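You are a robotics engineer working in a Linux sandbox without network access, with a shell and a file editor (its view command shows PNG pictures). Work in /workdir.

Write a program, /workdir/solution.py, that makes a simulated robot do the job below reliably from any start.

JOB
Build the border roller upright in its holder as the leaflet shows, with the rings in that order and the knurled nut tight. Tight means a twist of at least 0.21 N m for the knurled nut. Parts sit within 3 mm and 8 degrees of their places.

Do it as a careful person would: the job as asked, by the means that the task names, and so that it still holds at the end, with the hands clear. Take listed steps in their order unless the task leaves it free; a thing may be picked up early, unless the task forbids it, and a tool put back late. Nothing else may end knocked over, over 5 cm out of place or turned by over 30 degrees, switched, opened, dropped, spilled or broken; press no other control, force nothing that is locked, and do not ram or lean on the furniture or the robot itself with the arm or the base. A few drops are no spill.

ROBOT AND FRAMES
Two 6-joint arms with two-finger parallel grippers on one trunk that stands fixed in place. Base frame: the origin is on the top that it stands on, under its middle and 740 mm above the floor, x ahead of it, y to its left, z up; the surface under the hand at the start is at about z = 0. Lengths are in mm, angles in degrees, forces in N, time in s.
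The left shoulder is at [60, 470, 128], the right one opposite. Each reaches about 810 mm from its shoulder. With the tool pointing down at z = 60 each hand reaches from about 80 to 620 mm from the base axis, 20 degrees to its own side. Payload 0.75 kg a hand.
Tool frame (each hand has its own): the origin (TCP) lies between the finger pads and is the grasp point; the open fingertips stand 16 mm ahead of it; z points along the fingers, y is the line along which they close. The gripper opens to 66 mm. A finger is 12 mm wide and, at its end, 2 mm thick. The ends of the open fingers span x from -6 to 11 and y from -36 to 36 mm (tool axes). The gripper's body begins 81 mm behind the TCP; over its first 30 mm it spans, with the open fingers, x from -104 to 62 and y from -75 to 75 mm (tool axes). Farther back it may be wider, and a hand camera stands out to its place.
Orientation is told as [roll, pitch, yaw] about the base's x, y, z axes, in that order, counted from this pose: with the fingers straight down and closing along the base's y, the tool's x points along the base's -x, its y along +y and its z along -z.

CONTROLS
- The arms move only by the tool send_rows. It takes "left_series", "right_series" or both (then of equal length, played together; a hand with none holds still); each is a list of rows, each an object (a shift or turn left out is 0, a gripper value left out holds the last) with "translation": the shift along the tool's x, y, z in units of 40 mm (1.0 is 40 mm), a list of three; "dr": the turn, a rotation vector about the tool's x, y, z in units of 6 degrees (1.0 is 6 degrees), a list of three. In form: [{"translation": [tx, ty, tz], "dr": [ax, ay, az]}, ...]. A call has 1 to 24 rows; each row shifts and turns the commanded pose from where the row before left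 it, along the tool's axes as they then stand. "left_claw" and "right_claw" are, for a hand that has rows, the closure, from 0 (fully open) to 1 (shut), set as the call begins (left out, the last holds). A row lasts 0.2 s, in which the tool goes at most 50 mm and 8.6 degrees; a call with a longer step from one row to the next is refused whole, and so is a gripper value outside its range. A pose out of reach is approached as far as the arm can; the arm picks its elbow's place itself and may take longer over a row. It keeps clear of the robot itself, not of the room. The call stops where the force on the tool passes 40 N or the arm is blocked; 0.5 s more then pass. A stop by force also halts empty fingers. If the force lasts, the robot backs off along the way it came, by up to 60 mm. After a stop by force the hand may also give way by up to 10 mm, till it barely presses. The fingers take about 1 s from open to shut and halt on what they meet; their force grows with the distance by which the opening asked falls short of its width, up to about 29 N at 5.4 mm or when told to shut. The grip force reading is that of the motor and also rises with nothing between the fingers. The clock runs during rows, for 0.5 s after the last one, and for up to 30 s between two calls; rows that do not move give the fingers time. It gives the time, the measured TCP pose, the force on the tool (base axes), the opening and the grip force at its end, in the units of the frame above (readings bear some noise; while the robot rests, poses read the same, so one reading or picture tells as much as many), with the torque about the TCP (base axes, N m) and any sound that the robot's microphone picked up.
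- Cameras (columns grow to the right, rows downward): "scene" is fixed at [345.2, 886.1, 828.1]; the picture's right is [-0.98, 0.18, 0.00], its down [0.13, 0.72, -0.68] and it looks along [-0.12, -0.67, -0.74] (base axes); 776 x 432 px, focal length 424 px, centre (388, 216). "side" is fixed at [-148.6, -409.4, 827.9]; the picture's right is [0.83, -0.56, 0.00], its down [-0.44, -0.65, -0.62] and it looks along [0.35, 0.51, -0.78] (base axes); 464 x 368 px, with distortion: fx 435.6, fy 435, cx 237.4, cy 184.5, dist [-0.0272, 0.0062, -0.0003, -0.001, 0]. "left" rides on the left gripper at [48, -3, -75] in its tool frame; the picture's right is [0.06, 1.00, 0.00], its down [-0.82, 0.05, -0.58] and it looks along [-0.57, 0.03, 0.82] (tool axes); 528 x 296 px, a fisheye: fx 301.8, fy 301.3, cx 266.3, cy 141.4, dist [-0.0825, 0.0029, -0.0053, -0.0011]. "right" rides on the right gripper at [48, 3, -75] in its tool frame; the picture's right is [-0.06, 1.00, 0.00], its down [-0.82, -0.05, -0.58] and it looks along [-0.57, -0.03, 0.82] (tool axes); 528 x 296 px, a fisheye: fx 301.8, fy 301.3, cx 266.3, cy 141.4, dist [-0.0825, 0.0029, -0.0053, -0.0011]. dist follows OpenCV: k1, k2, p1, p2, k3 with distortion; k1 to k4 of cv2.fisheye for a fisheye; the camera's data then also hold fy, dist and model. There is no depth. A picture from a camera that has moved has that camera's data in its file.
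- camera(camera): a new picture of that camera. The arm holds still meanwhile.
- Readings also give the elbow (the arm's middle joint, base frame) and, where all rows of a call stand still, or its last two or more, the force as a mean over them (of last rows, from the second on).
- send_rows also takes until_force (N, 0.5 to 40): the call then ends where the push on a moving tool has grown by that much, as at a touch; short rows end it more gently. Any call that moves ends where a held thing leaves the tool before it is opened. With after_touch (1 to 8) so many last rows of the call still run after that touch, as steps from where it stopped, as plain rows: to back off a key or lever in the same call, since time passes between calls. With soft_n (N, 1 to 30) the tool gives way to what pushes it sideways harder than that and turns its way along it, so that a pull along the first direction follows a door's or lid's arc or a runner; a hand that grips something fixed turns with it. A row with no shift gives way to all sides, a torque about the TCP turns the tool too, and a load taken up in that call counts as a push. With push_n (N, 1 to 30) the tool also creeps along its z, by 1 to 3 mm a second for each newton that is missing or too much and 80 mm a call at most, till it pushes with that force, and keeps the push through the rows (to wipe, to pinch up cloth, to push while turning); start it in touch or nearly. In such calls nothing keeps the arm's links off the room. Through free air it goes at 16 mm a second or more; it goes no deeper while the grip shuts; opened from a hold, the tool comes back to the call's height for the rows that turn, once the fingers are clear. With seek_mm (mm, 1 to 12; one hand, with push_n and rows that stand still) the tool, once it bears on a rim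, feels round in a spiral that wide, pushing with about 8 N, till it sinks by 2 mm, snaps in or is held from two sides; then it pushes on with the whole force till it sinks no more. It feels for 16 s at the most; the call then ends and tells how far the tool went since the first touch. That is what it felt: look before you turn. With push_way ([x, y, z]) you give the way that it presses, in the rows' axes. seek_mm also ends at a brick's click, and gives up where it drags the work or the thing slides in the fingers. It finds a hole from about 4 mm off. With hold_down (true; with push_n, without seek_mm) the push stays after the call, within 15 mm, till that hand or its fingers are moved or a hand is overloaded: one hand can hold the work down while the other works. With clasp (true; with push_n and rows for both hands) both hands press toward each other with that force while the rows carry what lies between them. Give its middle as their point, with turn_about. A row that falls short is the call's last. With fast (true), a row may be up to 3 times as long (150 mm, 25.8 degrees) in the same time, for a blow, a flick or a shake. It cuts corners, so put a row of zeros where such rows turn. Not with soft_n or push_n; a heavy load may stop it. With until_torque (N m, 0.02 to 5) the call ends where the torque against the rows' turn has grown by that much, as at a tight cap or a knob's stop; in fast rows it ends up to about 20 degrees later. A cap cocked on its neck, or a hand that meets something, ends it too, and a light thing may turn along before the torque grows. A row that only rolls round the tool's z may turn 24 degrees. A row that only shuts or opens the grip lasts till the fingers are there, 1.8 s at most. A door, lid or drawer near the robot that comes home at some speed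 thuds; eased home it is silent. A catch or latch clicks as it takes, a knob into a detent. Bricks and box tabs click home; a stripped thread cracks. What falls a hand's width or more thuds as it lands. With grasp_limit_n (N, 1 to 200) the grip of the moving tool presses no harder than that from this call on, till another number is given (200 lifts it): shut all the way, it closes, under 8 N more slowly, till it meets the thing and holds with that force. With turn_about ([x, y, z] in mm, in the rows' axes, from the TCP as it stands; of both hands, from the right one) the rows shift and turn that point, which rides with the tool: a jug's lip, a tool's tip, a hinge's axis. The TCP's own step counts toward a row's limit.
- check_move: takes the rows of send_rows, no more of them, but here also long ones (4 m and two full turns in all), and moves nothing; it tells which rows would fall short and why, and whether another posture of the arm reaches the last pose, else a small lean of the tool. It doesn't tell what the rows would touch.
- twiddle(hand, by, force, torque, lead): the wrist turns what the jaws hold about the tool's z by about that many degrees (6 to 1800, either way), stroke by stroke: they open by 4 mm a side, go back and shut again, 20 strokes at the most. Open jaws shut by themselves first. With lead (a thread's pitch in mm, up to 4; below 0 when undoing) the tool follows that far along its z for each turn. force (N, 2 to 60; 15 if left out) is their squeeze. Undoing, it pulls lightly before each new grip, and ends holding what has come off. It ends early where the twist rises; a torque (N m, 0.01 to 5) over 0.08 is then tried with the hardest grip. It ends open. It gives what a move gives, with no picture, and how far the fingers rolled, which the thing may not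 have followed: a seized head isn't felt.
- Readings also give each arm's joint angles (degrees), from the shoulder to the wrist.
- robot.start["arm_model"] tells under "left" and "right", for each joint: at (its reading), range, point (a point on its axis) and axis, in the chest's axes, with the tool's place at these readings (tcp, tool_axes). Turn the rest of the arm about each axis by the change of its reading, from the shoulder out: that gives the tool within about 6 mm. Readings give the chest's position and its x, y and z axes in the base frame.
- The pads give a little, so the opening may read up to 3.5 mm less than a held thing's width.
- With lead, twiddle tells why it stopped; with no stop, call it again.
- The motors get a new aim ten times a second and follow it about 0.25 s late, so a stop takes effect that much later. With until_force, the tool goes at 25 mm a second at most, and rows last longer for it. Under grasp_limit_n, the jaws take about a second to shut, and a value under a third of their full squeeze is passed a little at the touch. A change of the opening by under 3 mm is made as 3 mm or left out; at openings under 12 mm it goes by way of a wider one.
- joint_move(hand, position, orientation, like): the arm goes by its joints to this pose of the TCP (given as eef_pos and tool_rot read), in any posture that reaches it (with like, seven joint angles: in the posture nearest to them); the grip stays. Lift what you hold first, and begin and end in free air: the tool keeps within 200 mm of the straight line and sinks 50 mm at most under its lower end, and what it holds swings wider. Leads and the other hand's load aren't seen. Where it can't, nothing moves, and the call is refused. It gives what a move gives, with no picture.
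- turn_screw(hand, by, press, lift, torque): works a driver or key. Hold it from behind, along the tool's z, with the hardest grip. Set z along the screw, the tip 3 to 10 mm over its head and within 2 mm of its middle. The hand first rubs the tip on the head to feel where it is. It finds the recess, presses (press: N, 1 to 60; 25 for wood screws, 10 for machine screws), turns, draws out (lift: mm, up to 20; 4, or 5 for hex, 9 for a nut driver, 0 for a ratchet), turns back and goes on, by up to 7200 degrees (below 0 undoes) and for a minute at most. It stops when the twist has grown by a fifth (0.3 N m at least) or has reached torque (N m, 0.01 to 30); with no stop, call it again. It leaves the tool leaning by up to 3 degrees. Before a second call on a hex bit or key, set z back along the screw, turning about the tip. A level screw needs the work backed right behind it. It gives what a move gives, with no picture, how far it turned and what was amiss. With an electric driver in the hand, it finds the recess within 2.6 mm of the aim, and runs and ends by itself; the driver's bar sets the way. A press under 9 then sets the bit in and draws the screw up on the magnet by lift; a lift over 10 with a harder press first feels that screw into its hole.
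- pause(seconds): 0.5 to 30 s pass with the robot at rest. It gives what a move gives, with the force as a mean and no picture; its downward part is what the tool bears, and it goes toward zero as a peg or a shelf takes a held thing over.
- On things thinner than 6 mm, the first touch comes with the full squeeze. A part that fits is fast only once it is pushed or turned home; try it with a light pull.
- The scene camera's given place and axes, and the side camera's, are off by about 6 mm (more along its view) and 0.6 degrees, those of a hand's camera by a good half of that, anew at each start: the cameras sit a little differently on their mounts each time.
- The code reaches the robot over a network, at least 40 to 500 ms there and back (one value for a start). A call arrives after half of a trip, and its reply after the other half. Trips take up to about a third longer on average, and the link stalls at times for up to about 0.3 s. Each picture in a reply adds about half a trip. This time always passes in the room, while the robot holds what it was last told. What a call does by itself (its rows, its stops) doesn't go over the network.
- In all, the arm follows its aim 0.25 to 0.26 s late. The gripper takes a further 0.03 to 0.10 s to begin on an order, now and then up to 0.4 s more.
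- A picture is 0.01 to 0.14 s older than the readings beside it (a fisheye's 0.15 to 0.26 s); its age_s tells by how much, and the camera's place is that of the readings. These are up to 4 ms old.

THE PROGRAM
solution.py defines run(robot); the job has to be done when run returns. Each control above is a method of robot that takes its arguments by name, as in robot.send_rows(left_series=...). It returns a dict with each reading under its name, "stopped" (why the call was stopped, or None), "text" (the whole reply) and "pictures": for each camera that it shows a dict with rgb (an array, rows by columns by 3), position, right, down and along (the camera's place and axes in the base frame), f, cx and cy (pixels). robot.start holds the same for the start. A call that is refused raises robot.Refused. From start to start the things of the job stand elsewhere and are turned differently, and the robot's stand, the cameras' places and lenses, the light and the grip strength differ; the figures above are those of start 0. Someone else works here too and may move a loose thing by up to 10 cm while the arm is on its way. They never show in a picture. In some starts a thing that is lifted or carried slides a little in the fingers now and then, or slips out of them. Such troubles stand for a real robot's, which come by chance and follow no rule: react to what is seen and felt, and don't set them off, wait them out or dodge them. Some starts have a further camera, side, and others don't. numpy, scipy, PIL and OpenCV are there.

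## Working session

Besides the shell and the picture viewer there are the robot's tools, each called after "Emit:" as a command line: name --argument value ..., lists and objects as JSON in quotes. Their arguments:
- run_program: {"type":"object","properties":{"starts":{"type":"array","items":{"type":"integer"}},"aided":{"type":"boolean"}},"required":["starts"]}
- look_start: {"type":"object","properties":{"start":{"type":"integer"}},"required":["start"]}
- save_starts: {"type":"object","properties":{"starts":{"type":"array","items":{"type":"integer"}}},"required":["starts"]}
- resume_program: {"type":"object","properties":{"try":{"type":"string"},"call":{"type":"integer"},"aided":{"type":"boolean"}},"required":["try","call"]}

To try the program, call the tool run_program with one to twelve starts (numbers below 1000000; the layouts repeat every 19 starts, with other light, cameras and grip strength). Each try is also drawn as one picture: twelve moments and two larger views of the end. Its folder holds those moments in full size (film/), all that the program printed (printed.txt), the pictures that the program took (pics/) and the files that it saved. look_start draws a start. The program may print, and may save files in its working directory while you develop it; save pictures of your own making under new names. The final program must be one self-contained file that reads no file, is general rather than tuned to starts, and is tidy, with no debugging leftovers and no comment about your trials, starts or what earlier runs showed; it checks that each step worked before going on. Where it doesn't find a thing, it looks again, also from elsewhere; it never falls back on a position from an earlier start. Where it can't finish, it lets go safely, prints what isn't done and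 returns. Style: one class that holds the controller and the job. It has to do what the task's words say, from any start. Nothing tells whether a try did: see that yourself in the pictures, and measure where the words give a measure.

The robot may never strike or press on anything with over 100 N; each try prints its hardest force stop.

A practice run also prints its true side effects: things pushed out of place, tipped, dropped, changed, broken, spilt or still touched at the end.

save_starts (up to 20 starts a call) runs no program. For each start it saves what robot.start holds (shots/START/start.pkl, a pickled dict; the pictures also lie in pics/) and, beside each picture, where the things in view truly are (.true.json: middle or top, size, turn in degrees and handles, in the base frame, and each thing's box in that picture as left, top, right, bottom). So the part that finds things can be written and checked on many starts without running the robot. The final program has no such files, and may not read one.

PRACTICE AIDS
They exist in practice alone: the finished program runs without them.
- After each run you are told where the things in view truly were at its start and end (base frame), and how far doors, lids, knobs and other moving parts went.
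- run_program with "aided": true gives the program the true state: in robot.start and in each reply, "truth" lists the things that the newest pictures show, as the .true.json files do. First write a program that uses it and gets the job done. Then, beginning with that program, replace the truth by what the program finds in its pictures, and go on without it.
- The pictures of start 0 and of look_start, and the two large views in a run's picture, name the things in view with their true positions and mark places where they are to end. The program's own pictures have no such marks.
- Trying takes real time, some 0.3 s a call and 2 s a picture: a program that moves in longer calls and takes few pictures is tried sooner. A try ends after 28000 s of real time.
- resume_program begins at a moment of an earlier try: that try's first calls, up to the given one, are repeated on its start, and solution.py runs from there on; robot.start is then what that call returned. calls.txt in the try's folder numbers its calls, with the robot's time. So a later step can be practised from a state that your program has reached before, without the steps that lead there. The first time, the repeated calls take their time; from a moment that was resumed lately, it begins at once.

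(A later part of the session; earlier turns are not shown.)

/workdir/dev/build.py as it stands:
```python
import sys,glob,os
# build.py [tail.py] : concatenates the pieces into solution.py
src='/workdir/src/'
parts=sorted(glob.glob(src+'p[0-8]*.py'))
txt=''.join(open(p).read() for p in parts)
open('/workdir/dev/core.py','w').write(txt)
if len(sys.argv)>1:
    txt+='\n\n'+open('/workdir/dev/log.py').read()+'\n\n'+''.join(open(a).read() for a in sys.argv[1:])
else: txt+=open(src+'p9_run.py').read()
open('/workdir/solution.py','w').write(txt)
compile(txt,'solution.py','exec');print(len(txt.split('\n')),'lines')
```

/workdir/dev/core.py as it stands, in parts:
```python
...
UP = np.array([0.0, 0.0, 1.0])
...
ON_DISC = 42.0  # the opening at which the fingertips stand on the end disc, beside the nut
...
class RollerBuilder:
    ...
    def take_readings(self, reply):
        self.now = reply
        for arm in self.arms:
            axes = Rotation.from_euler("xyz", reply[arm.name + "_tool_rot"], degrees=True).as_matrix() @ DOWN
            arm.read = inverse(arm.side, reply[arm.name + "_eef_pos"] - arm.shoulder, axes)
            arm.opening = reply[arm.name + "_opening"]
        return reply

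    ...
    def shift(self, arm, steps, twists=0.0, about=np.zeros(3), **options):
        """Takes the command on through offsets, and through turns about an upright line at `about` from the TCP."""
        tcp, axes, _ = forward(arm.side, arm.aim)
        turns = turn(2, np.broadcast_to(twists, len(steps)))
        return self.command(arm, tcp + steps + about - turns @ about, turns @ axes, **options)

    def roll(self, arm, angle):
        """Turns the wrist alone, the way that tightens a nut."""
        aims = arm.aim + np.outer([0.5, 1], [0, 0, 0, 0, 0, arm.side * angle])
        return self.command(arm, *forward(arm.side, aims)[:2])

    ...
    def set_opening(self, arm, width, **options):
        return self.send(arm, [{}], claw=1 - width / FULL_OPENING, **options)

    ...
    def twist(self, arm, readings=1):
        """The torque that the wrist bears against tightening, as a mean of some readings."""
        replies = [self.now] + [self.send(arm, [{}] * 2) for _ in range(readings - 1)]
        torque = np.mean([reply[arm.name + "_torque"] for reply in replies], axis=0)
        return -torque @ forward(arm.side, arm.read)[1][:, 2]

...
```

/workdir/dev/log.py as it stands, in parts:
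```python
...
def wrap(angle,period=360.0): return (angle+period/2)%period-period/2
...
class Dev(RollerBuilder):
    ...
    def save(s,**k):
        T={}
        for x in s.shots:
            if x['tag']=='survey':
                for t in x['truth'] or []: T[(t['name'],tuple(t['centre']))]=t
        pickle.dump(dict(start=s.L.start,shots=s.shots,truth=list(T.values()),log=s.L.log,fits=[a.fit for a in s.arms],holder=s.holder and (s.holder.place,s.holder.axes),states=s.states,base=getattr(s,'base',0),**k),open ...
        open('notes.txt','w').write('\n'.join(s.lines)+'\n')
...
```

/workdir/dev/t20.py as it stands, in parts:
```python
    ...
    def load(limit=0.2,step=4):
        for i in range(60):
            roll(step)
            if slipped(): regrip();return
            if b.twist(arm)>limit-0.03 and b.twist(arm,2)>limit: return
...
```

```bash
cd /workdir; cut -c1-420 runs/050_start63/notes.txt | head -24; tail -22 runs/050_start63/notes.txt | cut -c1-200
```

```text
[5|0]    SYNC moved [0.1 0.1 0.1] 0.80 force: [6.4, 13.4, 5.4]/right_torque: [-0.18, 0.17, 0.03]/right_opening: 65.7/right_gripper_force: 0.1/right_joint angles: [59.7, 39.3, 0.0, 41.1, 1.0, 97.1, -159.1]/right_elbow: [179.1, -265.9, 323.3]/chest position: [-0.0, 0.0, 128.0]/chest axes: [[1.0, 0.0, 0.0], [0.0, 1.0, 0.0], [0.0, 0.0, 1.0]]
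[6|0]   settle 4 [-0.3 -0.1 -0.5]
[9|0]  regrip True [  2.9  -0.5 169.4] 31.00 20.90
[13|0]  stroke 0.25
[19|0]   settle 2 [-0.9  0.1 -0.1]
[22|0]  regrip True [  0.2  -0.3 170.9] 31.10 20.70
[26|0]  stroke 0.26
[31|0]   settle 1 [0.4 0.1 0.3]
[34|0]  regrip True [  0.2   2.4 170. ] 31.10 20.80
[41|0]   twist 5 0.43 j6 -33 z 169.5 30.80
[46|0]   twist 5 0.59 j6 -29 z 169.5 30.80
[46|0]  stroke 0.55
[52|0]   settle 2 [-0.1 -0.4  0.7]
[55|0]  regrip True [  2.9  -1.1 169.6] 30.80 20.70
[60|0]  stroke 0.27
[67|0]   settle 3 [-0.7  0.7 -0.6]
[70|0]  regrip True [  2.4   0.6 170.1] 31.10 20.70
[73|0]  stroke 0.22
[78|0]   settle 1 [-0.9  0.1 -0.1]
[81|0]  regrip True [ -1.2  -0.9 170.3] 31.10 20.80
[85|0]  stroke 0.23
[92|0]   settle 3 [-0.3  0.1  0.8]
[95|0]  regrip True [  2.1  -3.  170. ] 30.80 21.20
[101|0]   twist 5 0.36 j6 -147 z 170.0 30.80
[166|0]  stroke 0.24
[171|0]   settle 1 [ 0.4 -1.1 -0.7]
[174|0]  regrip True [ -0.3  -1.8 170.4] 31.10 21.20
[179|0]  stroke 0.23
[181|0] drive_home None
[186|0]   settle 3 [-0.   0.7  0.3]
[187|0]  regrip True [  2.3   0.7 176.1] 30.60 21.40
[193|0]   twist 5 0.23 j6 -146 z 176.4 30.80
[198|0]   twist 5 0.32 j6 -141 z 176.5 31.00
[201|0]   !! send_rows stopped in row 2 (right hand): the held thing left the tool; the commanded pose is now the measured one stopped in row 2 (right hand): the held thing left the tool; the commande
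[201|0]  stroke 0.28
[206|0]   settle 3 [-0.3  0.1 -1.6]
[207|0]  regrip True [  1.9  -0.5 172.6] 30.80 21.30
[213|0]   twist 5 0.29 j6 -145 z 172.3 30.80
[218|0]   twist 5 0.30 j6 -140 z 172.7 31.00
[224|0]   twist 5 0.23 j6 -130 z 172.7 30.40
[224|0]  stroke 0.26
[224|0] prove 0.28
[224|0] borne 0.28
[231|1]  height_over_stack 0.28 views 1 TRUE-EST [-1.6  0.5 -1.3] dyaw 17 tilt 0/0.0
[231|1] check_stack True
[231|1] True
```

```bash
cd /workdir/dev; python3 build.py; cd ..; awk 'length>120' solution.py; python3 -m pyflakes solution.py 2>&1 | head; grep -n "^class \|print(\|open(\|truth" solution.py; python3 - <<'E'
import ast,re,collections
s=open('/workdir/solution.py').read();t=ast.parse(s)
names=[n.name for n in ast.walk(t) if isinstance(n,ast.FunctionDef)]+[x.id for n in t.body if isinstance(n,ast.Assign) for y in n.targets for x in ast.walk(y) if isinstance(x,ast.Name)]
print('unused:',[n for n in names if len(re.findall(r'\b%s\b'%n,s))<2])
E
grep -n "#" solution.py | grep -v "# -----" | cut -c1-170; tail -5 solution.py
```

```text
1783 lines
python3.13: No module named pyflakes
747:class RollerBuilder:
1773:            print(f"Stopped: {trouble}. Not done: {', '.join(steps)}.")
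unused: ['__init__']
18:DOWN = np.diag([-1.0, 1.0, -1.0])  # the tool's axes with the fingers straight down
20:# The arms.
31:HOVER = 6.0  # the gap under a load while it is lined up
32:RING_GRIP = 8.0  # newtons; the rubber rings squash under more
34:SEEN = 0.45  # the least share of a thing's outline that a picture has to bear out
35:TIGHT = 0.21  # N m that the nut has to bear
36:SNUG, FIRM = 0.15, 0.42  # N m on the wrist once the nut meets the end disc, and once it is home
37:ON_DISC = 42.0  # the opening at which the fingertips stand on the end disc, beside the nut
38:STROKE = 155.0  # how far the wrist turns either way while it works the nut
39:PAD = np.array([2.0, 0.0, 12.0])  # the point between the fingertips that a grip centres on
41:# Balls (x, y, z, radius) that fill a finger, from its pad outward, and the gripper's body.
187:LENS_PLACE = np.array([48.0, 3.0, -74.5])  # on the right hand; the left one is its mirror image
188:# Expected errors of six joint readings, the shoulder's place, and the camera's place and turn on its mount.
192:UNKNOWN_TOP = 170.0  # the height of the tallest thing that may stand where nothing has been seen yet
381:SCREW = np.array([32.0, 42.0])  # one of the four that hold the plate down
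454:# Radius of the top face, thickness and width in the fingers.
460:# Heights along the spindle, from the end of its foot.
463:SEAT = 10.0  # the height of the foot's end in the holder
464:# Freedoms of a fit (see `adjust`).
737:    large[:-14] |= (large & coloured)[14:]  # a bottle's coloured shoulder shows behind its foot
869:            if count % 3 == 2 and np.abs(goal - now)[2:5].max() > 1.2:  # more than friction: the command has strayed
953:        distance = middles[..., 2] - np.where(radii < 10, floor, max(floor, 0))  # only fingertips and loads may touch
1220:            yaw, pitch, height = ways[(ways[:, 2] > 55) | (np.abs(ways[:, 1]) > 65)].T  # else the tip meets the palm
1676:            if stopped or drifted or arm.opening < width - 0.75:  # a hand that slipped on would drag the nut back
1720:            if free is not None and free < 3:  # a nut that binds so soon sits askew on the thread
                self.park(arm)


def run(robot):
    RollerBuilder(robot).build()
```

Emit:
run_program --starts '[95,96,97,98,99,100,102,103,104,105,106,107]'

```text
start 95: the program ran to its end; ended at 1232 s after 860 calls; force stops 1, the hardest at 40 N; side effects: none; picture: runs/051_start95/film.png
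truly, at the start (base frame, mm): spindle middle [196.0, 83.0, 79.0], turned 65.0 degrees; end disc middle [270.0, 19.0, 5.0], turned 150.0 degrees; dot ring middle [203.0, 258.0, 8.0], turned -29.0 degrees; spacer middle [514.0, -47.0, 5.0], turned 154.0 degrees; diamond ring middle [521.0, -121.0, 8.0], turned -112.0 degrees; spacer middle [416.0, 412.0, 5.0], turned -1.0 degrees; bar ring middle [151.0, -198.0, 8.0], turned 150.0 degrees; spacer middle [178.0, 589.0, 5.0], turned -79.0 degrees; cross ring middle [397.0, 205.0, 8.0], turned -103.0 degrees; end disc middle [245.0, -78.0, 5.0], turned -172.0 degrees; knurled nut middle [326.0, -118.0, 6.0], turned 175.0 degrees; spindle block middle [360.0, 300.0, 16.0], turned -90.0 degrees; leaflet middle [575.0, 213.0, 133.0], turned -91.0 degrees
truly, at the end (base frame, mm): spindle middle [280.0, 150.0, 89.0], turned 87.0 degrees; end disc middle [280.0, 150.0, 45.0], turned 176.0 degrees; dot ring middle [280.0, 150.0, 58.0], turned -4.0 degrees; spacer middle [280.0, 150.0, 122.0], turned 176.0 degrees; diamond ring middle [280.0, 150.0, 84.0], turned -3.0 degrees; spacer middle [280.0, 150.0, 71.0], turned -95.0 degrees; bar ring middle [280.0, 150.0, 109.0], turned 87.0 degrees; spacer middle [280.0, 150.0, 96.0], turned -94.0 degrees; cross ring middle [280.0, 150.0, 135.0], turned -96.0 degrees; end disc middle [280.0, 150.0, 148.0], turned 176.0 degrees; knurled nut middle [280.0, 150.0, 159.0], turned -15.0 degrees; spindle block middle [360.0, 300.0, 16.0], turned -90.0 degrees

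start 96: the program ran to its end; ended at 1194 s after 790 calls; force stops 0; side effects: none; picture: runs/051_start96/film.png
truly, at the start (base frame, mm): spindle middle [497.0, 263.0, 79.0], turned -85.0 degrees; end disc middle [257.0, -148.0, 5.0], turned 104.0 degrees; dot ring middle [89.0, 122.0, 8.0], turned -79.0 degrees; spacer middle [363.0, 121.0, 5.0], turned 80.0 degrees; diamond ring middle [379.0, -2.0, 8.0], turned 139.0 degrees; spacer middle [283.0, 275.0, 5.0], turned -27.0 degrees; bar ring middle [388.0, -111.0, 8.0], turned -155.0 degrees; spacer middle [315.0, 345.0, 5.0], turned -83.0 degrees; cross ring middle [190.0, 20.0, 8.0], turned 14.0 degrees; end disc middle [220.0, -337.0, 5.0], turned 82.0 degrees; knurled nut middle [333.0, -220.0, 6.0], turned 138.0 degrees; spindle block middle [360.0, 200.0, 16.0], turned -90.0 degrees; leaflet middle [574.0, 3.0, 133.0], turned -88.0 degrees; sealed dye bottle middle [650.0, -350.0, 55.0], turned -93.0 degrees; sealed dye bottle middle [638.0, -415.0, 55.0], turned -92.0 degrees
truly, at the end (base frame, mm): spindle middle [280.0, 50.0, 89.0], turned -93.0 degrees; end disc middle [280.0, 50.0, 45.0], turned -96.0 degrees; dot ring middle [280.0, 50.0, 58.0], turned -93.0 degrees; spacer middle [280.0, 50.0, 122.0], turned 86.0 degrees; diamond ring middle [280.0, 50.0, 83.0], turned 86.0 degrees; spacer middle [280.0, 50.0, 96.0], turned -95.0 degrees; bar ring middle [280.0, 50.0, 109.0], turned -94.0 degrees; spacer middle [280.0, 50.0, 71.0], turned 178.0 degrees; cross ring middle [280.0, 50.0, 135.0], turned -5.0 degrees; end disc middle [280.0, 50.0, 148.0], turned -93.0 degrees; knurled nut middle [280.0, 50.0, 159.0], turned -130.0 degrees; spindle block middle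 [360.0, 200.0, 16.0], turned -90.0 degrees

start 97: the program ran to its end; ended at 1177 s after 707 calls; force stops 0; side effects: none; picture: runs/051_start97/film.png
truly, at the start (base frame, mm): spindle middle [169.0, 97.0, 79.0], turned -64.0 degrees; end disc middle [391.0, -291.0, 5.0], turned -13.0 degrees; dot ring middle [332.0, 457.0, 8.0], turned -93.0 degrees; spacer middle [153.0, -202.0, 5.0], turned -167.0 degrees; diamond ring middle [258.0, 1.0, 8.0], turned -9.0 degrees; spacer middle [399.0, 377.0, 5.0], turned 102.0 degrees; bar ring middle [424.0, -200.0, 8.0], turned -4.0 degrees; spacer middle [255.0, 376.0, 5.0], turned 118.0 degrees; cross ring middle [138.0, 360.0, 8.0], turned -19.0 degrees; end disc middle [257.0, -140.0, 5.0], turned 74.0 degrees; knurled nut middle [371.0, 49.0, 6.0], turned 110.0 degrees; leaflet middle [547.0, 112.0, 133.0], turned -79.0 degrees; spindle block middle [360.0, 250.0, 16.0], turned -90.0 degrees; striped fabric bolt middle [620.0, 600.0, 25.0], turned 2.0 degrees; sealed dye bottle middle [650.0, -300.0, 55.0], turned -93.0 degrees
truly, at the end (base frame, mm): spindle middle [280.0, 100.0, 89.0], turned -93.0 degrees; end disc middle [280.0, 100.0, 148.0], turned 176.0 degrees; dot ring middle [280.0, 100.0, 58.0], turned 176.0 degrees; spacer middle [280.0, 100.0, 122.0], turned -5.0 degrees; diamond ring middle [280.0, 100.0, 83.0], turned -4.0 degrees; spacer middle [280.0, 100.0, 71.0], turned 87.0 degrees; bar ring middle [280.0, 100.0, 109.0], turned -2.0 degrees; spacer middle [280.0, 100.0, 96.0], turned -4.0 degrees; cross ring middle [280.0, 100.0, 135.0], turned -5.0 degrees; end disc middle [280.0, 100.0, 45.0], turned 86.0 degrees; knurled nut middle [280.0, 100.0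, 159.0], turned -160.0 degrees; spindle block middle [360.0, 250.0, 16.0], turned -90.0 degrees

start 98: the program ran to its end; ended at 1079 s after 747 calls; force stops 0; side effects: none; picture: runs/051_start98/film.png
truly, at the start (base frame, mm): spindle middle [115.0, 53.0, 79.0], turned -87.0 degrees; end disc middle [63.0, -194.0, 5.0], turned 115.0 degrees; dot ring middle [112.0, 304.0, 8.0], turned -132.0 degrees; spacer middle [94.0, 123.0, 5.0], turned 89.0 degrees; diamond ring middle [158.0, -80.0, 8.0], turned 161.0 degrees; spacer middle [319.0, 115.0, 5.0], turned -148.0 degrees; bar ring middle [284.0, -27.0, 8.0], turned 42.0 degrees; spacer middle [268.0, 453.0, 5.0], turned -89.0 degrees; cross ring middle [309.0, 372.0, 8.0], turned 22.0 degrees; end disc middle [319.0, -174.0, 5.0], turned -111.0 degrees; knurled nut middle [403.0, -314.0, 6.0], turned -158.0 degrees; spindle block middle [310.0, 250.0, 16.0], turned -90.0 degrees; leaflet middle [509.0, 160.0, 133.0], turned -90.0 degrees; sealed dye bottle middle [600.0, -300.0, 55.0], turned -93.0 degrees
truly, at the end (base frame, mm): spindle middle [230.0, 100.0, 89.0], turned -93.0 degrees; end disc middle [230.0, 100.0, 148.0], turned -3.0 degrees; dot ring middle [230.0, 100.0, 57.0], turned 175.0 degrees; spacer middle [230.0, 100.0, 70.0], turned 86.0 degrees; diamond ring middle [230.0, 100.0, 83.0], turned 175.0 degrees; spacer middle [230.0, 100.0, 96.0], turned 176.0 degrees; bar ring middle [230.0, 100.0, 109.0], turned -4.0 degrees; spacer middle [230.0, 100.0, 122.0], turned -95.0 degrees; cross ring middle [230.0, 100.0, 135.0], turned -6.0 degrees; end disc middle [230.0, 100.0, 44.0], turned -4.0 degrees; knurled nut middle [230.0, 100.0, 159.0], turned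 155.0 degrees; spindle block middle [310.0, 250.0, 16.0], turned -90.0 degrees; sealed dye bottle middle [588.0, -495.0, 55.0], turned -99.0 degrees

start 99: the program ran to its end; ended at 1206 s after 826 calls; force stops 0; side effects: none; picture: runs/051_start99/film.png
truly, at the start (base frame, mm): spindle middle [428.0, 307.0, 79.0], turned -70.0 degrees; end disc middle [139.0, -118.0, 5.0], turned -52.0 degrees; dot ring middle [121.0, 141.0, 8.0], turned -141.0 degrees; spacer middle [323.0, -374.0, 5.0], turned -78.0 degrees; diamond ring middle [358.0, -174.0, 8.0], turned 35.0 degrees; spacer middle [470.0, 237.0, 5.0], turned 69.0 degrees; bar ring middle [468.0, -392.0, 8.0], turned 74.0 degrees; spacer middle [210.0, 212.0, 5.0], turned 114.0 degrees; cross ring middle [210.0, 310.0, 8.0], turned -88.0 degrees; end disc middle [401.0, -263.0, 5.0], turned -76.0 degrees; knurled nut middle [547.0, -295.0, 6.0], turned 10.0 degrees; spindle block middle [410.0, 150.0, 16.0], turned -90.0 degrees; leaflet middle [610.0, -30.0, 133.0], turned -91.0 degrees
truly, at the end (base frame, mm): spindle middle [330.0, 0.0, 89.0], turned -93.0 degrees; end disc middle [330.0, 0.0, 148.0], turned -4.0 degrees; dot ring middle [330.0, 0.0, 58.0], turned -3.0 degrees; spacer middle [330.0, 0.0, 71.0], turned 87.0 degrees; diamond ring middle [330.0, 0.0, 83.0], turned -3.0 degrees; spacer middle [330.0, 0.0, 96.0], turned -3.0 degrees; bar ring middle [330.0, 0.0, 109.0], turned -93.0 degrees; spacer middle [330.0, 0.0, 122.0], turned -3.0 degrees; cross ring middle [330.0, 0.0, 135.0], turned 176.0 degrees; end disc middle [330.0, 0.0, 45.0], turned -4.0 degrees; knurled nut middle [330.0, 0.0, 159.0], turned 100.0 degrees

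start 100: the program ran to its end; ended at 1638 s after 853 calls; force stops 1, the hardest at 40 N; side effects: none; picture: runs/051_start100/film.png
truly, at the start (base frame, mm): spindle middle [310.0, 125.0, 79.0], turned 0.0 degrees; end disc middle [251.0, 207.0, 5.0], turned 157.0 degrees; dot ring middle [327.0, -50.0, 8.0], turned -59.0 degrees; spacer middle [403.0, -29.0, 5.0], turned -144.0 degrees; diamond ring middle [282.0, -369.0, 8.0], turned -27.0 degrees; spacer middle [221.0, 300.0, 5.0], turned -108.0 degrees; bar ring middle [416.0, -157.0, 8.0], turned 164.0 degrees; spacer middle [220.0, 374.0, 5.0], turned -46.0 degrees; cross ring middle [493.0, 404.0, 8.0], turned -21.0 degrees; end disc middle [263.0, -188.0, 5.0], turned -29.0 degrees; knurled nut middle [21.0, -187.0, 6.0], turned -163.0 degrees; spindle block middle [360.0, 200.0, 16.0], turned -90.0 degrees; leaflet middle [574.0, 36.0, 133.0], turned -94.0 degrees; sealed dye bottle middle [650.0, -350.0, 55.0], turned -93.0 degrees
truly, at the end (base frame, mm): spindle middle [280.0, 50.0, 89.0], turned -93.0 degrees; end disc middle [280.0, 50.0, 45.0], turned 177.0 degrees; dot ring middle [280.0, 50.0, 58.0], turned -94.0 degrees; spacer middle [280.0, 50.0, 96.0], turned 176.0 degrees; diamond ring middle [280.0, 50.0, 83.0], turned 176.0 degrees; spacer middle [280.0, 50.0, 71.0], turned -93.0 degrees; bar ring middle [280.0, 50.0, 109.0], turned -93.0 degrees; spacer middle [280.0, 50.0, 122.0], turned -95.0 degrees; cross ring middle [280.0, 50.0, 135.0], turned -95.0 degrees; end disc middle [280.0, 50.0, 148.0], turned -94.0 degrees; knurled nut middle [280.0, 50.0, 159.0], turned 73.0 degrees; spindle block middle [360.0, 200.0, 16.0], turned -90.0 degrees

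start 102: the program ran to its end; ended at 1158 s after 715 calls; force stops 0; side effects: none; picture: runs/051_start102/film.png
truly, at the start (base frame, mm): spindle middle [225.0, 161.0, 79.0], turned -116.0 degrees; end disc middle [331.0, -168.0, 5.0], turned -66.0 degrees; dot ring middle [121.0, 246.0, 8.0], turned 132.0 degrees; spacer middle [170.0, -195.0, 5.0], turned -85.0 degrees; diamond ring middle [187.0, -299.0, 8.0], turned -24.0 degrees; spacer middle [184.0, 19.0, 5.0], turned -140.0 degrees; bar ring middle [396.0, 97.0, 8.0], turned -147.0 degrees; spacer middle [273.0, 409.0, 5.0], turned -105.0 degrees; cross ring middle [209.0, 271.0, 8.0], turned -103.0 degrees; end disc middle [81.0, -88.0, 5.0], turned 43.0 degrees; knurled nut middle [402.0, -318.0, 6.0], turned 110.0 degrees; spindle block middle [360.0, 200.0, 16.0], turned -90.0 degrees; leaflet middle [567.0, -29.0, 133.0], turned -88.0 degrees
truly, at the end (base frame, mm): spindle middle [280.0, 50.0, 89.0], turned -93.0 degrees; end disc middle [280.0, 50.0, 148.0], turned -4.0 degrees; dot ring middle [280.0, 50.0, 58.0], turned 86.0 degrees; spacer middle [280.0, 50.0, 122.0], turned 85.0 degrees; diamond ring middle [280.0, 50.0, 83.0], turned 176.0 degrees; spacer middle [280.0, 50.0, 71.0], turned -94.0 degrees; bar ring middle [280.0, 50.0, 109.0], turned 176.0 degrees; spacer middle [280.0, 50.0, 96.0], turned -94.0 degrees; cross ring middle [280.0, 50.0, 135.0], turned 174.0 degrees; end disc middle [280.0, 50.0, 45.0], turned 87.0 degrees; knurled nut middle [280.0, 50.0, 159.0], turned -127.0 degrees; spindle block middle [360.0, 200.0, 16.0], turned -90.0 degrees

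start 103: the program ran to its end; ended at 1249 s after 813 calls; force stops 0; side effects: none; picture: runs/051_start103/film.png
truly, at the start (base frame, mm): spindle middle [259.0, -33.0, 79.0], turned -27.0 degrees; end disc middle [220.0, -106.0, 5.0], turned -131.0 degrees; dot ring middle [239.0, 272.0, 8.0], turned 93.0 degrees; spacer middle [270.0, 98.0, 5.0], turned -43.0 degrees; diamond ring middle [189.0, -324.0, 8.0], turned 15.0 degrees; spacer middle [156.0, 37.0, 5.0], turned 139.0 degrees; bar ring middle [416.0, 8.0, 8.0], turned 44.0 degrees; spacer middle [540.0, 347.0, 5.0], turned -156.0 degrees; cross ring middle [350.0, 381.0, 8.0], turned -53.0 degrees; end disc middle [286.0, -210.0, 5.0], turned -102.0 degrees; knurled nut middle [404.0, -205.0, 6.0], turned -158.0 degrees; spindle block middle [410.0, 150.0, 16.0], turned -90.0 degrees; leaflet middle [622.0, 7.0, 133.0], turned -97.0 degrees
truly, at the end (base frame, mm): spindle middle [330.0, 0.0, 89.0], turned -3.0 degrees; end disc middle [330.0, 0.0, 148.0], turned -4.0 degrees; dot ring middle [330.0, 0.0, 58.0], turned -3.0 degrees; spacer middle [330.0, 0.0, 96.0], turned -3.0 degrees; diamond ring middle [330.0, 1.0, 83.0], turned -94.0 degrees; spacer middle [330.0, 0.0, 71.0], turned 177.0 degrees; bar ring middle [330.0, 0.0, 109.0], turned 87.0 degrees; spacer middle [330.0, 0.0, 122.0], turned 175.0 degrees; cross ring middle [330.0, 0.0, 135.0], turned -95.0 degrees; end disc middle [330.0, 0.0, 45.0], turned -93.0 degrees; knurled nut middle [330.0, 0.0, 159.0], turned 78.0 degrees

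start 104: the program ran to its end; ended at 1403 s after 888 calls; force stops 0; side effects: none; picture: runs/051_start104/film.png
truly, at the start (base frame, mm): spindle middle [419.0, -14.0, 79.0], turned -120.0 degrees; end disc middle [315.0, -434.0, 5.0], turned 23.0 degrees; dot ring middle [421.0, 325.0, 8.0], turned -134.0 degrees; spacer middle [446.0, -278.0, 5.0], turned 94.0 degrees; diamond ring middle [377.0, -221.0, 8.0], turned -110.0 degrees; spacer middle [288.0, 396.0, 5.0], turned -31.0 degrees; bar ring middle [228.0, -13.0, 8.0], turned 72.0 degrees; spacer middle [296.0, 176.0, 5.0], turned -133.0 degrees; cross ring middle [142.0, 47.0, 8.0], turned 35.0 degrees; end disc middle [392.0, -106.0, 5.0], turned 37.0 degrees; knurled nut middle [474.0, -217.0, 6.0], turned -17.0 degrees; spindle block middle [410.0, 150.0, 16.0], turned -90.0 degrees; leaflet middle [629.0, -66.0, 133.0], turned -86.0 degrees
truly, at the end (base frame, mm): spindle middle [330.0, 0.0, 89.0], turned -93.0 degrees; end disc middle [330.0, 0.0, 45.0], turned 176.0 degrees; dot ring middle [330.0, 0.0, 58.0], turned 175.0 degrees; spacer middle [330.0, 0.0, 96.0], turned 86.0 degrees; diamond ring middle [330.0, 0.0, 83.0], turned -4.0 degrees; spacer middle [330.0, 0.0, 122.0], turned -94.0 degrees; bar ring middle [330.0, 0.0, 109.0], turned -2.0 degrees; spacer middle [330.0, 0.0, 71.0], turned 175.0 degrees; cross ring middle [330.0, 0.0, 135.0], turned -94.0 degrees; end disc middle [330.0, 0.0, 148.0], turned 86.0 degrees; knurled nut middle [330.0, 0.0, 159.0], turned -28.0 degrees

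start 105: the program ran to its end; ended at 1400 s after 945 calls; force stops 0; side effects: none; picture: runs/051_start105/film.png
truly, at the start (base frame, mm): spindle middle [545.0, 226.0, 79.0], turned 119.0 degrees; end disc middle [461.0, -341.0, 5.0], turned -123.0 degrees; dot ring middle [250.0, 300.0, 8.0], turned 91.0 degrees; spacer middle [403.0, -55.0, 5.0], turned 88.0 degrees; diamond ring middle [323.0, -156.0, 8.0], turned 157.0 degrees; spacer middle [407.0, -153.0, 5.0], turned 39.0 degrees; bar ring middle [246.0, 76.0, 8.0], turned 174.0 degrees; spacer middle [379.0, 300.0, 5.0], turned -125.0 degrees; cross ring middle [176.0, 171.0, 8.0], turned 157.0 degrees; end disc middle [199.0, -68.0, 5.0], turned -50.0 degrees; knurled nut middle [287.0, -260.0, 6.0], turned -42.0 degrees; spindle block middle [410.0, 150.0, 16.0], turned -90.0 degrees; leaflet middle [630.0, -71.0, 133.0], turned -83.0 degrees
truly, at the end (base frame, mm): spindle middle [330.0, 0.0, 89.0], turned 87.0 degrees; end disc middle [330.0, 0.0, 149.0], turned -3.0 degrees; dot ring middle [330.0, 0.0, 58.0], turned 176.0 degrees; spacer middle [330.0, 0.0, 123.0], turned -4.0 degrees; diamond ring middle [330.0, 0.0, 84.0], turned 85.0 degrees; spacer middle [330.0, 0.0, 97.0], turned 87.0 degrees; bar ring middle [330.0, 0.0, 110.0], turned 176.0 degrees; spacer middle [330.0, 0.0, 71.0], turned -93.0 degrees; cross ring middle [330.0, 0.0, 136.0], turned 175.0 degrees; end disc middle [330.0, 0.0, 45.0], turned -93.0 degrees; knurled nut middle [330.0, 0.0, 160.0], turned 38.0 degrees

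start 106: the program ran to its end; ended at 1289 s after 767 calls; force stops 0; side effects: none; picture: runs/051_start106/film.png
truly, at the start (base frame, mm): spindle middle [218.0, 251.0, 79.0], turned -52.0 degrees; end disc middle [270.0, 78.0, 5.0], turned 80.0 degrees; dot ring middle [297.0, 202.0, 8.0], turned 148.0 degrees; spacer middle [281.0, 1.0, 5.0], turned -88.0 degrees; diamond ring middle [190.0, -90.0, 8.0], turned 100.0 degrees; spacer middle [109.0, 195.0, 5.0], turned 176.0 degrees; bar ring middle [324.0, -214.0, 8.0], turned -11.0 degrees; spacer middle [234.0, 399.0, 5.0], turned 169.0 degrees; cross ring middle [62.0, 111.0, 8.0], turned 158.0 degrees; end disc middle [126.0, 18.0, 5.0], turned -160.0 degrees; knurled nut middle [198.0, -218.0, 6.0], turned 174.0 degrees; leaflet middle [480.0, 105.0, 133.0], turned -90.0 degrees; spindle block middle [260.0, 300.0, 16.0], turned -90.0 degrees; sealed dye bottle middle [550.0, -250.0, 55.0], turned -93.0 degrees; sealed dye bottle middle [538.0, -315.0, 55.0], turned -92.0 degrees
truly, at the end (base frame, mm): spindle middle [180.0, 150.0, 89.0], turned -93.0 degrees; end disc middle [180.0, 150.0, 45.0], turned 87.0 degrees; dot ring middle [180.0, 150.0, 58.0], turned 86.0 degrees; spacer middle [180.0, 150.0, 71.0], turned -93.0 degrees; diamond ring middle [180.0, 150.0, 83.0], turned 86.0 degrees; spacer middle [180.0, 150.0, 96.0], turned 176.0 degrees; bar ring middle [180.0, 150.0, 109.0], turned -3.0 degrees; spacer middle [180.0, 150.0, 122.0], turned 87.0 degrees; cross ring middle [180.0, 150.0, 135.0], turned 175.0 degrees; end disc middle [180.0, 150.0, 148.0], turned 176.0 degrees; knurled nut middle [180.0, 150.0, 159.0], turned 85.0 degrees; spindle block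 middle [260.0, 300.0, 16.0], turned -90.0 degrees; sealed dye bottle middle [538.0, -445.0, 55.0], turned -99.0 degrees; sealed dye bottle middle [550.0, -380.0, 55.0], turned -84.0 degrees; sealed dye bottle middle [538.0, -315.0, 55.0], turned -92.0 degrees; striped fabric bolt middle [520.0, 650.0, 25.0], turned 2.0 degrees

start 107: the program ran to its end; ended at 1055 s after 704 calls; force stops 0; side effects: none; picture: runs/051_start107/film.png
truly, at the start (base frame, mm): spindle middle [132.0, 182.0, 79.0], turned 32.0 degrees; end disc middle [107.0, -285.0, 5.0], turned -111.0 degrees; dot ring middle [304.0, 61.0, 8.0], turned 80.0 degrees; spacer middle [247.0, -394.0, 5.0], turned 78.0 degrees; diamond ring middle [268.0, -205.0, 8.0], turned 72.0 degrees; spacer middle [434.0, -62.0, 5.0], turned -120.0 degrees; bar ring middle [555.0, -345.0, 8.0], turned -16.0 degrees; spacer middle [110.0, -56.0, 5.0], turned -61.0 degrees; cross ring middle [305.0, 292.0, 8.0], turned -29.0 degrees; end disc middle [232.0, -74.0, 5.0], turned -28.0 degrees; knurled nut middle [339.0, -177.0, 6.0], turned -93.0 degrees; spindle block middle [410.0, 50.0, 16.0], turned -90.0 degrees; leaflet middle [583.0, -40.0, 133.0], turned -88.0 degrees
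truly, at the end (base frame, mm): spindle middle [330.0, -100.0, 89.0], turned 87.0 degrees; end disc middle [330.0, -100.0, 149.0], turned -93.0 degrees; dot ring middle [330.0, -100.0, 58.0], turned 87.0 degrees; spacer middle [330.0, -100.0, 123.0], turned 86.0 degrees; diamond ring middle [330.0, -100.0, 84.0], turned 86.0 degrees; spacer middle [330.0, -100.0, 97.0], turned -94.0 degrees; bar ring middle [330.0, -100.0, 110.0], turned -3.0 degrees; spacer middle [330.0, -100.0, 71.0], turned -93.0 degrees; cross ring middle [330.0, -100.0, 136.0], turned 85.0 degrees; end disc middle [330.0, -100.0, 45.0], turned -94.0 degrees; knurled nut middle [330.0, -100.0, 160.0], turned -178.0 degrees
```

```bash
cd /workdir; cp solution.py final_v2.py; for d in runs/051_*; do echo "$d printed: [$(cat $d/printed.txt | head -c 300)] joint_moves: $(grep -c joint_move $d/calls.txt) at $(grep joint_move $d/calls.txt | awk '{printf "%s ",$1}')"; done; ls runs/051_start95; grep -v 'send_rows$\|camera$' runs/051_start95/calls.txt | head; grep -v 'send_rows$\|camera$' runs/051_start100/calls.txt | head
```

```text
runs/051_start100 printed: [] joint_moves: 5 at 1 2 180 363 506 
runs/051_start102 printed: [] joint_moves: 2 at 1 2 
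runs/051_start103 printed: [] joint_moves: 2 at 1 2 
runs/051_start104 printed: [] joint_moves: 6 at 1 2 412 541 807 867 
runs/051_start105 printed: [] joint_moves: 4 at 1 2 119 467 
runs/051_start106 printed: [] joint_moves: 2 at 1 2 
runs/051_start107 printed: [] joint_moves: 2 at 1 2 
runs/051_start95 printed: [] joint_moves: 4 at 1 2 276 313 
runs/051_start96 printed: [] joint_moves: 3 at 1 2 290 
runs/051_start97 printed: [] joint_moves: 3 at 1 2 439 
runs/051_start98 printed: [] joint_moves: 2 at 1 2 
runs/051_start99 printed: [] joint_moves: 4 at 1 2 416 476 
calls.txt
film
film.png
pics
printed.txt
solution.py
1 0.8 s joint_move
2 1.5 s joint_move
276 476.3 s joint_move
313 532.5 s joint_move
1 0.9 s joint_move
2 2.1 s joint_move
180 423.3 s joint_move
363 816.7 s joint_move
506 1084.9 s joint_move
```

View /workdir/runs/051_start105/film.png

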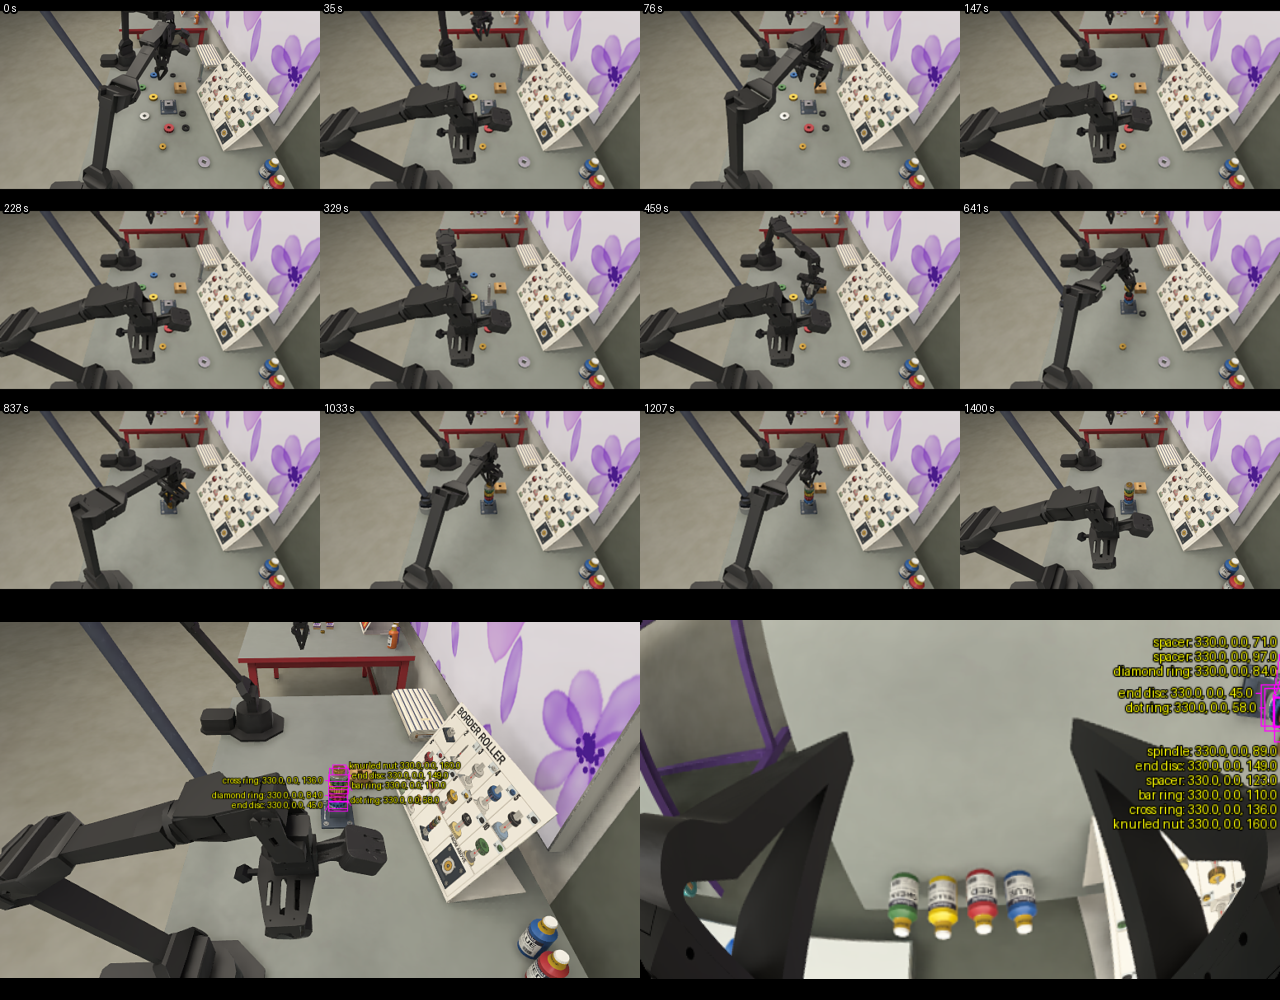

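```bash
cd /workdir; for s in 105 107 102; do echo == $s; tail -22 runs/051_start$s/calls.txt | awk '{printf "%s:%.1f%s ",$1,$2-p,($4=="send_rows"?"":"("$4")");p=$2}'; echo; done
cd dev; cat > t23.py <<'E'
def run(robot):
    # resumed near the last grip on the nut: relative moves only, no calibration needed
    now=robot.start if 'left_eef_pos' in robot.start else robot.pause(seconds=0.5)
    D=pickle.load(open('/workdir/runs/048_start63/data.pkl','rb'))
    class R:
        start=D['start'];Refused=robot.Refused
        def __getattr__(s,k): return getattr(robot,k)
    b=Dev(R());b.take_readings(now);arm=min(b.arms,key=lambda a:now[a.name+'_eef_pos'][2]);arm.aim=arm.read
    b.L.camera(camera=arm.name)
    def nut():
        T={t['name']:t for t in b.L.truth}
        return T['knurled nut']['yaw'],T['knurled nut']['centre'][2],T.get('spindle',{}).get('yaw')
    print(arm.name,'opening',arm.opening,now[arm.name+'_eef_pos'],'grip',now[arm.name+'_gripper_force'],'nut',nut())
    y0=nut()[0];z0=now[arm.name+'_eef_pos'][2]
    for w,p in ((-130,14),(-70,18),(-10,16),(-110,12),(-40,20)):
        b.set_opening(arm,66);b.roll(arm,w-arm.side*arm.aim[5]);b.set_opening(arm,ON_DISC);b.shift(arm,-p*UP[None])
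        b.set_opening(arm,0,grasp_limit_n=200);out=[];width=arm.opening
        for i in range(12):
            if b.roll(arm,5): break
            t=b.twist(arm,3);out.append('%d:%d'%(-wrap(nut()[0]-y0),100*t))
            if t>0.55 or arm.opening<width-0.75: break
        print(w,p,'open %.1f z %.1f Fz %.0f'%(width,b.now[arm.name+'_eef_pos'][2]-z0,b.now[arm.name+'_ft_force'][2]),' '.join(out),nut())
        b.set_opening(arm,ON_DISC);b.shift(arm,p*UP[None])
    b.set_opening(arm,66);b.save()
E
python3 build.py t23.py
```

```text
== 105
924:1372.0 925:1.1 926:1.1 927:1.1 928:1.1 929:1.1 930:1.1 931:1.1 932:1.0 933:1.1 934:1.1 935:1.1 936:1.1 937:1.0 938:1.3 939:1.5 940:0.9 941:2.1 942:0.9 943:0.2(camera) 944:5.6 945:1.5 
== 107
683:1027.8 684:1.2 685:1.0 686:0.8 687:0.8 688:0.8 689:0.8 690:1.4 691:1.2 692:1.0 693:1.0 694:1.0 695:1.1 696:0.8 697:1.4 698:1.4 699:0.8 700:2.1 701:0.8 702:0.1(camera) 703:5.5 704:1.8 
== 102
694:1129.6 695:1.6 696:0.9 697:1.5 698:1.1 699:1.2 700:1.1 701:1.1 702:1.2 703:1.1 704:1.1 705:1.2 706:1.1 707:1.1 708:1.0 709:1.3 710:1.5 711:1.0 712:2.3 713:1.0 714:0.2(camera) 715:4.5 
1908 lines
```

Emit:
resume_program --try "051_start105" --call 938 --aided true

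```text
start 105: the program ran to its end; ended at 1509 s after 106 calls; force stops 0; side effects: none; picture: runs/052_start105/film.png
truly, at the start (base frame, mm): spindle middle [545.0, 226.0, 79.0], turned 119.0 degrees; end disc middle [461.0, -341.0, 5.0], turned -123.0 degrees; dot ring middle [250.0, 300.0, 8.0], turned 91.0 degrees; spacer middle [403.0, -55.0, 5.0], turned 88.0 degrees; diamond ring middle [323.0, -156.0, 8.0], turned 157.0 degrees; spacer middle [407.0, -153.0, 5.0], turned 39.0 degrees; bar ring middle [246.0, 76.0, 8.0], turned 174.0 degrees; spacer middle [379.0, 300.0, 5.0], turned -125.0 degrees; cross ring middle [176.0, 171.0, 8.0], turned 157.0 degrees; end disc middle [199.0, -68.0, 5.0], turned -50.0 degrees; knurled nut middle [287.0, -260.0, 6.0], turned -42.0 degrees; spindle block middle [410.0, 150.0, 16.0], turned -90.0 degrees; leaflet middle [630.0, -71.0, 133.0], turned -83.0 degrees
truly, at the end (base frame, mm): spindle middle [330.0, 0.0, 89.0], turned 87.0 degrees; end disc middle [330.0, 0.0, 149.0], turned -3.0 degrees; dot ring middle [330.0, 0.0, 58.0], turned 177.0 degrees; spacer middle [330.0, 0.0, 123.0], turned -3.0 degrees; diamond ring middle [330.0, 0.0, 84.0], turned 86.0 degrees; spacer middle [330.0, 0.0, 97.0], turned 87.0 degrees; bar ring middle [330.0, 0.0, 110.0], turned 177.0 degrees; spacer middle [330.0, 0.0, 71.0], turned -92.0 degrees; cross ring middle [330.0, 0.0, 136.0], turned 175.0 degrees; end disc middle [330.0, 0.0, 45.0], turned -92.0 degrees; knurled nut middle [330.0, 0.0, 160.0], turned 38.0 degrees; spindle block middle [410.0, 150.0, 16.0], turned -90.0 degrees; leaflet middle [630.0, -71.0, 133.0], turned -83.0 degrees
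right opening 65.5 [333.8, 2.9, 171.2] grip 0.0 nut (38.0, 160.0, 87.0)
-130 14 open 30.5 z -2.3 Fz 5 1:28 1:23 0:2 (38.0, 159.0, 87.0)
-70 18 open 40.9 z -4.8 Fz 11 -2:30 -2:24 -2:38 (40.0, 160.0, 89.0)
-10 16 open 30.5 z -1.4 Fz 17 1:24 1:51 1:38 1:37 1:38 1:54 1:46 0:27 0:38 -2:14 (40.0, 160.0, 89.0)
-110 12 open 31.1 z -1.3 Fz 18 -2:15 0:24 1:34 0:14 (38.0, 160.0, 88.0)
-40 20 open 30.8 z -2.5 Fz 16 0:26 1:44 1:63 (37.0, 159.0, 86.0)
```

Emit:
resume_program --try "051_start107" --call 697 --aided true

```text
start 107: the program ran to its end; ended at 1174 s after 127 calls; force stops 0; side effects: none; picture: runs/053_start107/film.png
truly, at the start (base frame, mm): spindle middle [132.0, 182.0, 79.0], turned 32.0 degrees; end disc middle [107.0, -285.0, 5.0], turned -111.0 degrees; dot ring middle [304.0, 61.0, 8.0], turned 80.0 degrees; spacer middle [247.0, -394.0, 5.0], turned 78.0 degrees; diamond ring middle [268.0, -205.0, 8.0], turned 72.0 degrees; spacer middle [434.0, -62.0, 5.0], turned -120.0 degrees; bar ring middle [555.0, -345.0, 8.0], turned -16.0 degrees; spacer middle [110.0, -56.0, 5.0], turned -61.0 degrees; cross ring middle [305.0, 292.0, 8.0], turned -29.0 degrees; end disc middle [232.0, -74.0, 5.0], turned -28.0 degrees; knurled nut middle [339.0, -177.0, 6.0], turned -93.0 degrees; spindle block middle [410.0, 50.0, 16.0], turned -90.0 degrees; leaflet middle [583.0, -40.0, 133.0], turned -88.0 degrees
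truly, at the end (base frame, mm): spindle middle [330.0, -100.0, 89.0], turned 87.0 degrees; end disc middle [330.0, -100.0, 149.0], turned -93.0 degrees; dot ring middle [330.0, -100.0, 58.0], turned 87.0 degrees; spacer middle [330.0, -100.0, 123.0], turned 87.0 degrees; diamond ring middle [330.0, -100.0, 84.0], turned 86.0 degrees; spacer middle [330.0, -100.0, 97.0], turned -94.0 degrees; bar ring middle [330.0, -100.0, 110.0], turned -2.0 degrees; spacer middle [330.0, -100.0, 71.0], turned -93.0 degrees; cross ring middle [330.0, -100.0, 136.0], turned 84.0 degrees; end disc middle [330.0, -100.0, 45.0], turned -94.0 degrees; knurled nut middle [330.0, -100.0, 160.0], turned -178.0 degrees; spindle block middle [410.0, 50.0, 16.0], turned -90.0 degrees; leaflet middle [583.0, -40.0, 133.0], turned -88.0 degrees
right opening 66.0 [336.8, -103.7, 172.7] grip 0.2 nut (-178.0, 160.0, 87.0)
-130 14 open 30.0 z -5.3 Fz 11 -1:12 -1:22 (-177.0, 160.0, 88.0)
-70 18 open 30.8 z -4.9 Fz 17 -1:39 -1:52 -1:45 -1:37 -1:53 -2:41 (-176.0, 160.0, 89.0)
-10 16 open 30.5 z -4.4 Fz 7 0:24 1:34 1:48 1:50 0:32 0:41 -1:10 (-177.0, 160.0, 88.0)
-110 12 open 30.8 z -4.3 Fz 9 -1:34 -1:18 -1:30 -2:18 (-176.0, 160.0, 89.0)
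-40 20 open 31.0 z -5.3 Fz 14 0:39 0:35 0:30 0:35 1:51 1:43 1:33 1:37 1:52 1:54 1:29 (-179.0, 159.0, 86.0)
```

Emit:
resume_program --try "051_start102" --call 709 --aided true

```text
start 102: the program ran to its end; ended at 1236 s after 76 calls; force stops 0; side effects: none; picture: runs/054_start102/film.png
truly, at the start (base frame, mm): spindle middle [225.0, 161.0, 79.0], turned -116.0 degrees; end disc middle [331.0, -168.0, 5.0], turned -66.0 degrees; dot ring middle [121.0, 246.0, 8.0], turned 132.0 degrees; spacer middle [170.0, -195.0, 5.0], turned -85.0 degrees; diamond ring middle [187.0, -299.0, 8.0], turned -24.0 degrees; spacer middle [184.0, 19.0, 5.0], turned -140.0 degrees; bar ring middle [396.0, 97.0, 8.0], turned -147.0 degrees; spacer middle [273.0, 409.0, 5.0], turned -105.0 degrees; cross ring middle [209.0, 271.0, 8.0], turned -103.0 degrees; end disc middle [81.0, -88.0, 5.0], turned 43.0 degrees; knurled nut middle [402.0, -318.0, 6.0], turned 110.0 degrees; spindle block middle [360.0, 200.0, 16.0], turned -90.0 degrees; leaflet middle [567.0, -29.0, 133.0], turned -88.0 degrees
truly, at the end (base frame, mm): spindle middle [280.0, 50.0, 89.0], turned -93.0 degrees; end disc middle [280.0, 50.0, 148.0], turned -4.0 degrees; dot ring middle [280.0, 50.0, 58.0], turned 86.0 degrees; spacer middle [280.0, 50.0, 122.0], turned 86.0 degrees; diamond ring middle [280.0, 50.0, 83.0], turned 176.0 degrees; spacer middle [280.0, 50.0, 71.0], turned -94.0 degrees; bar ring middle [280.0, 50.0, 109.0], turned 177.0 degrees; spacer middle [280.0, 50.0, 96.0], turned -94.0 degrees; cross ring middle [280.0, 50.0, 135.0], turned 175.0 degrees; end disc middle [280.0, 50.0, 45.0], turned 88.0 degrees; knurled nut middle [280.0, 50.0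, 159.0], turned -127.0 degrees; spindle block middle [360.0, 200.0, 16.0], turned -90.0 degrees; leaflet middle [567.0, -29.0, 133.0], turned -88.0 degrees
left opening 66.0 [282.1, 44.6, 173.9] grip 0.1 nut (-127.0, 159.0, -93.0)
-130 14 open 30.6 z -4.4 Fz 9 0:32 0:16 0:13 (-127.0, 159.0, -93.0)
-70 18 open 30.9 z -4.9 Fz 16 0:34 0:44 0:59 (-127.0, 160.0, -93.0)
-10 16 open 30.6 z -4.4 Fz 10 1:58 (-128.0, 159.0, -94.0)
-110 12 open 30.6 z -4.2 Fz 11 0:22 0:32 0:11 -1:23 (-126.0, 160.0, -93.0)
-40 20 open 30.6 z -5.1 Fz 17 0:40 1:73 (-128.0, 159.0, -94.0)
```

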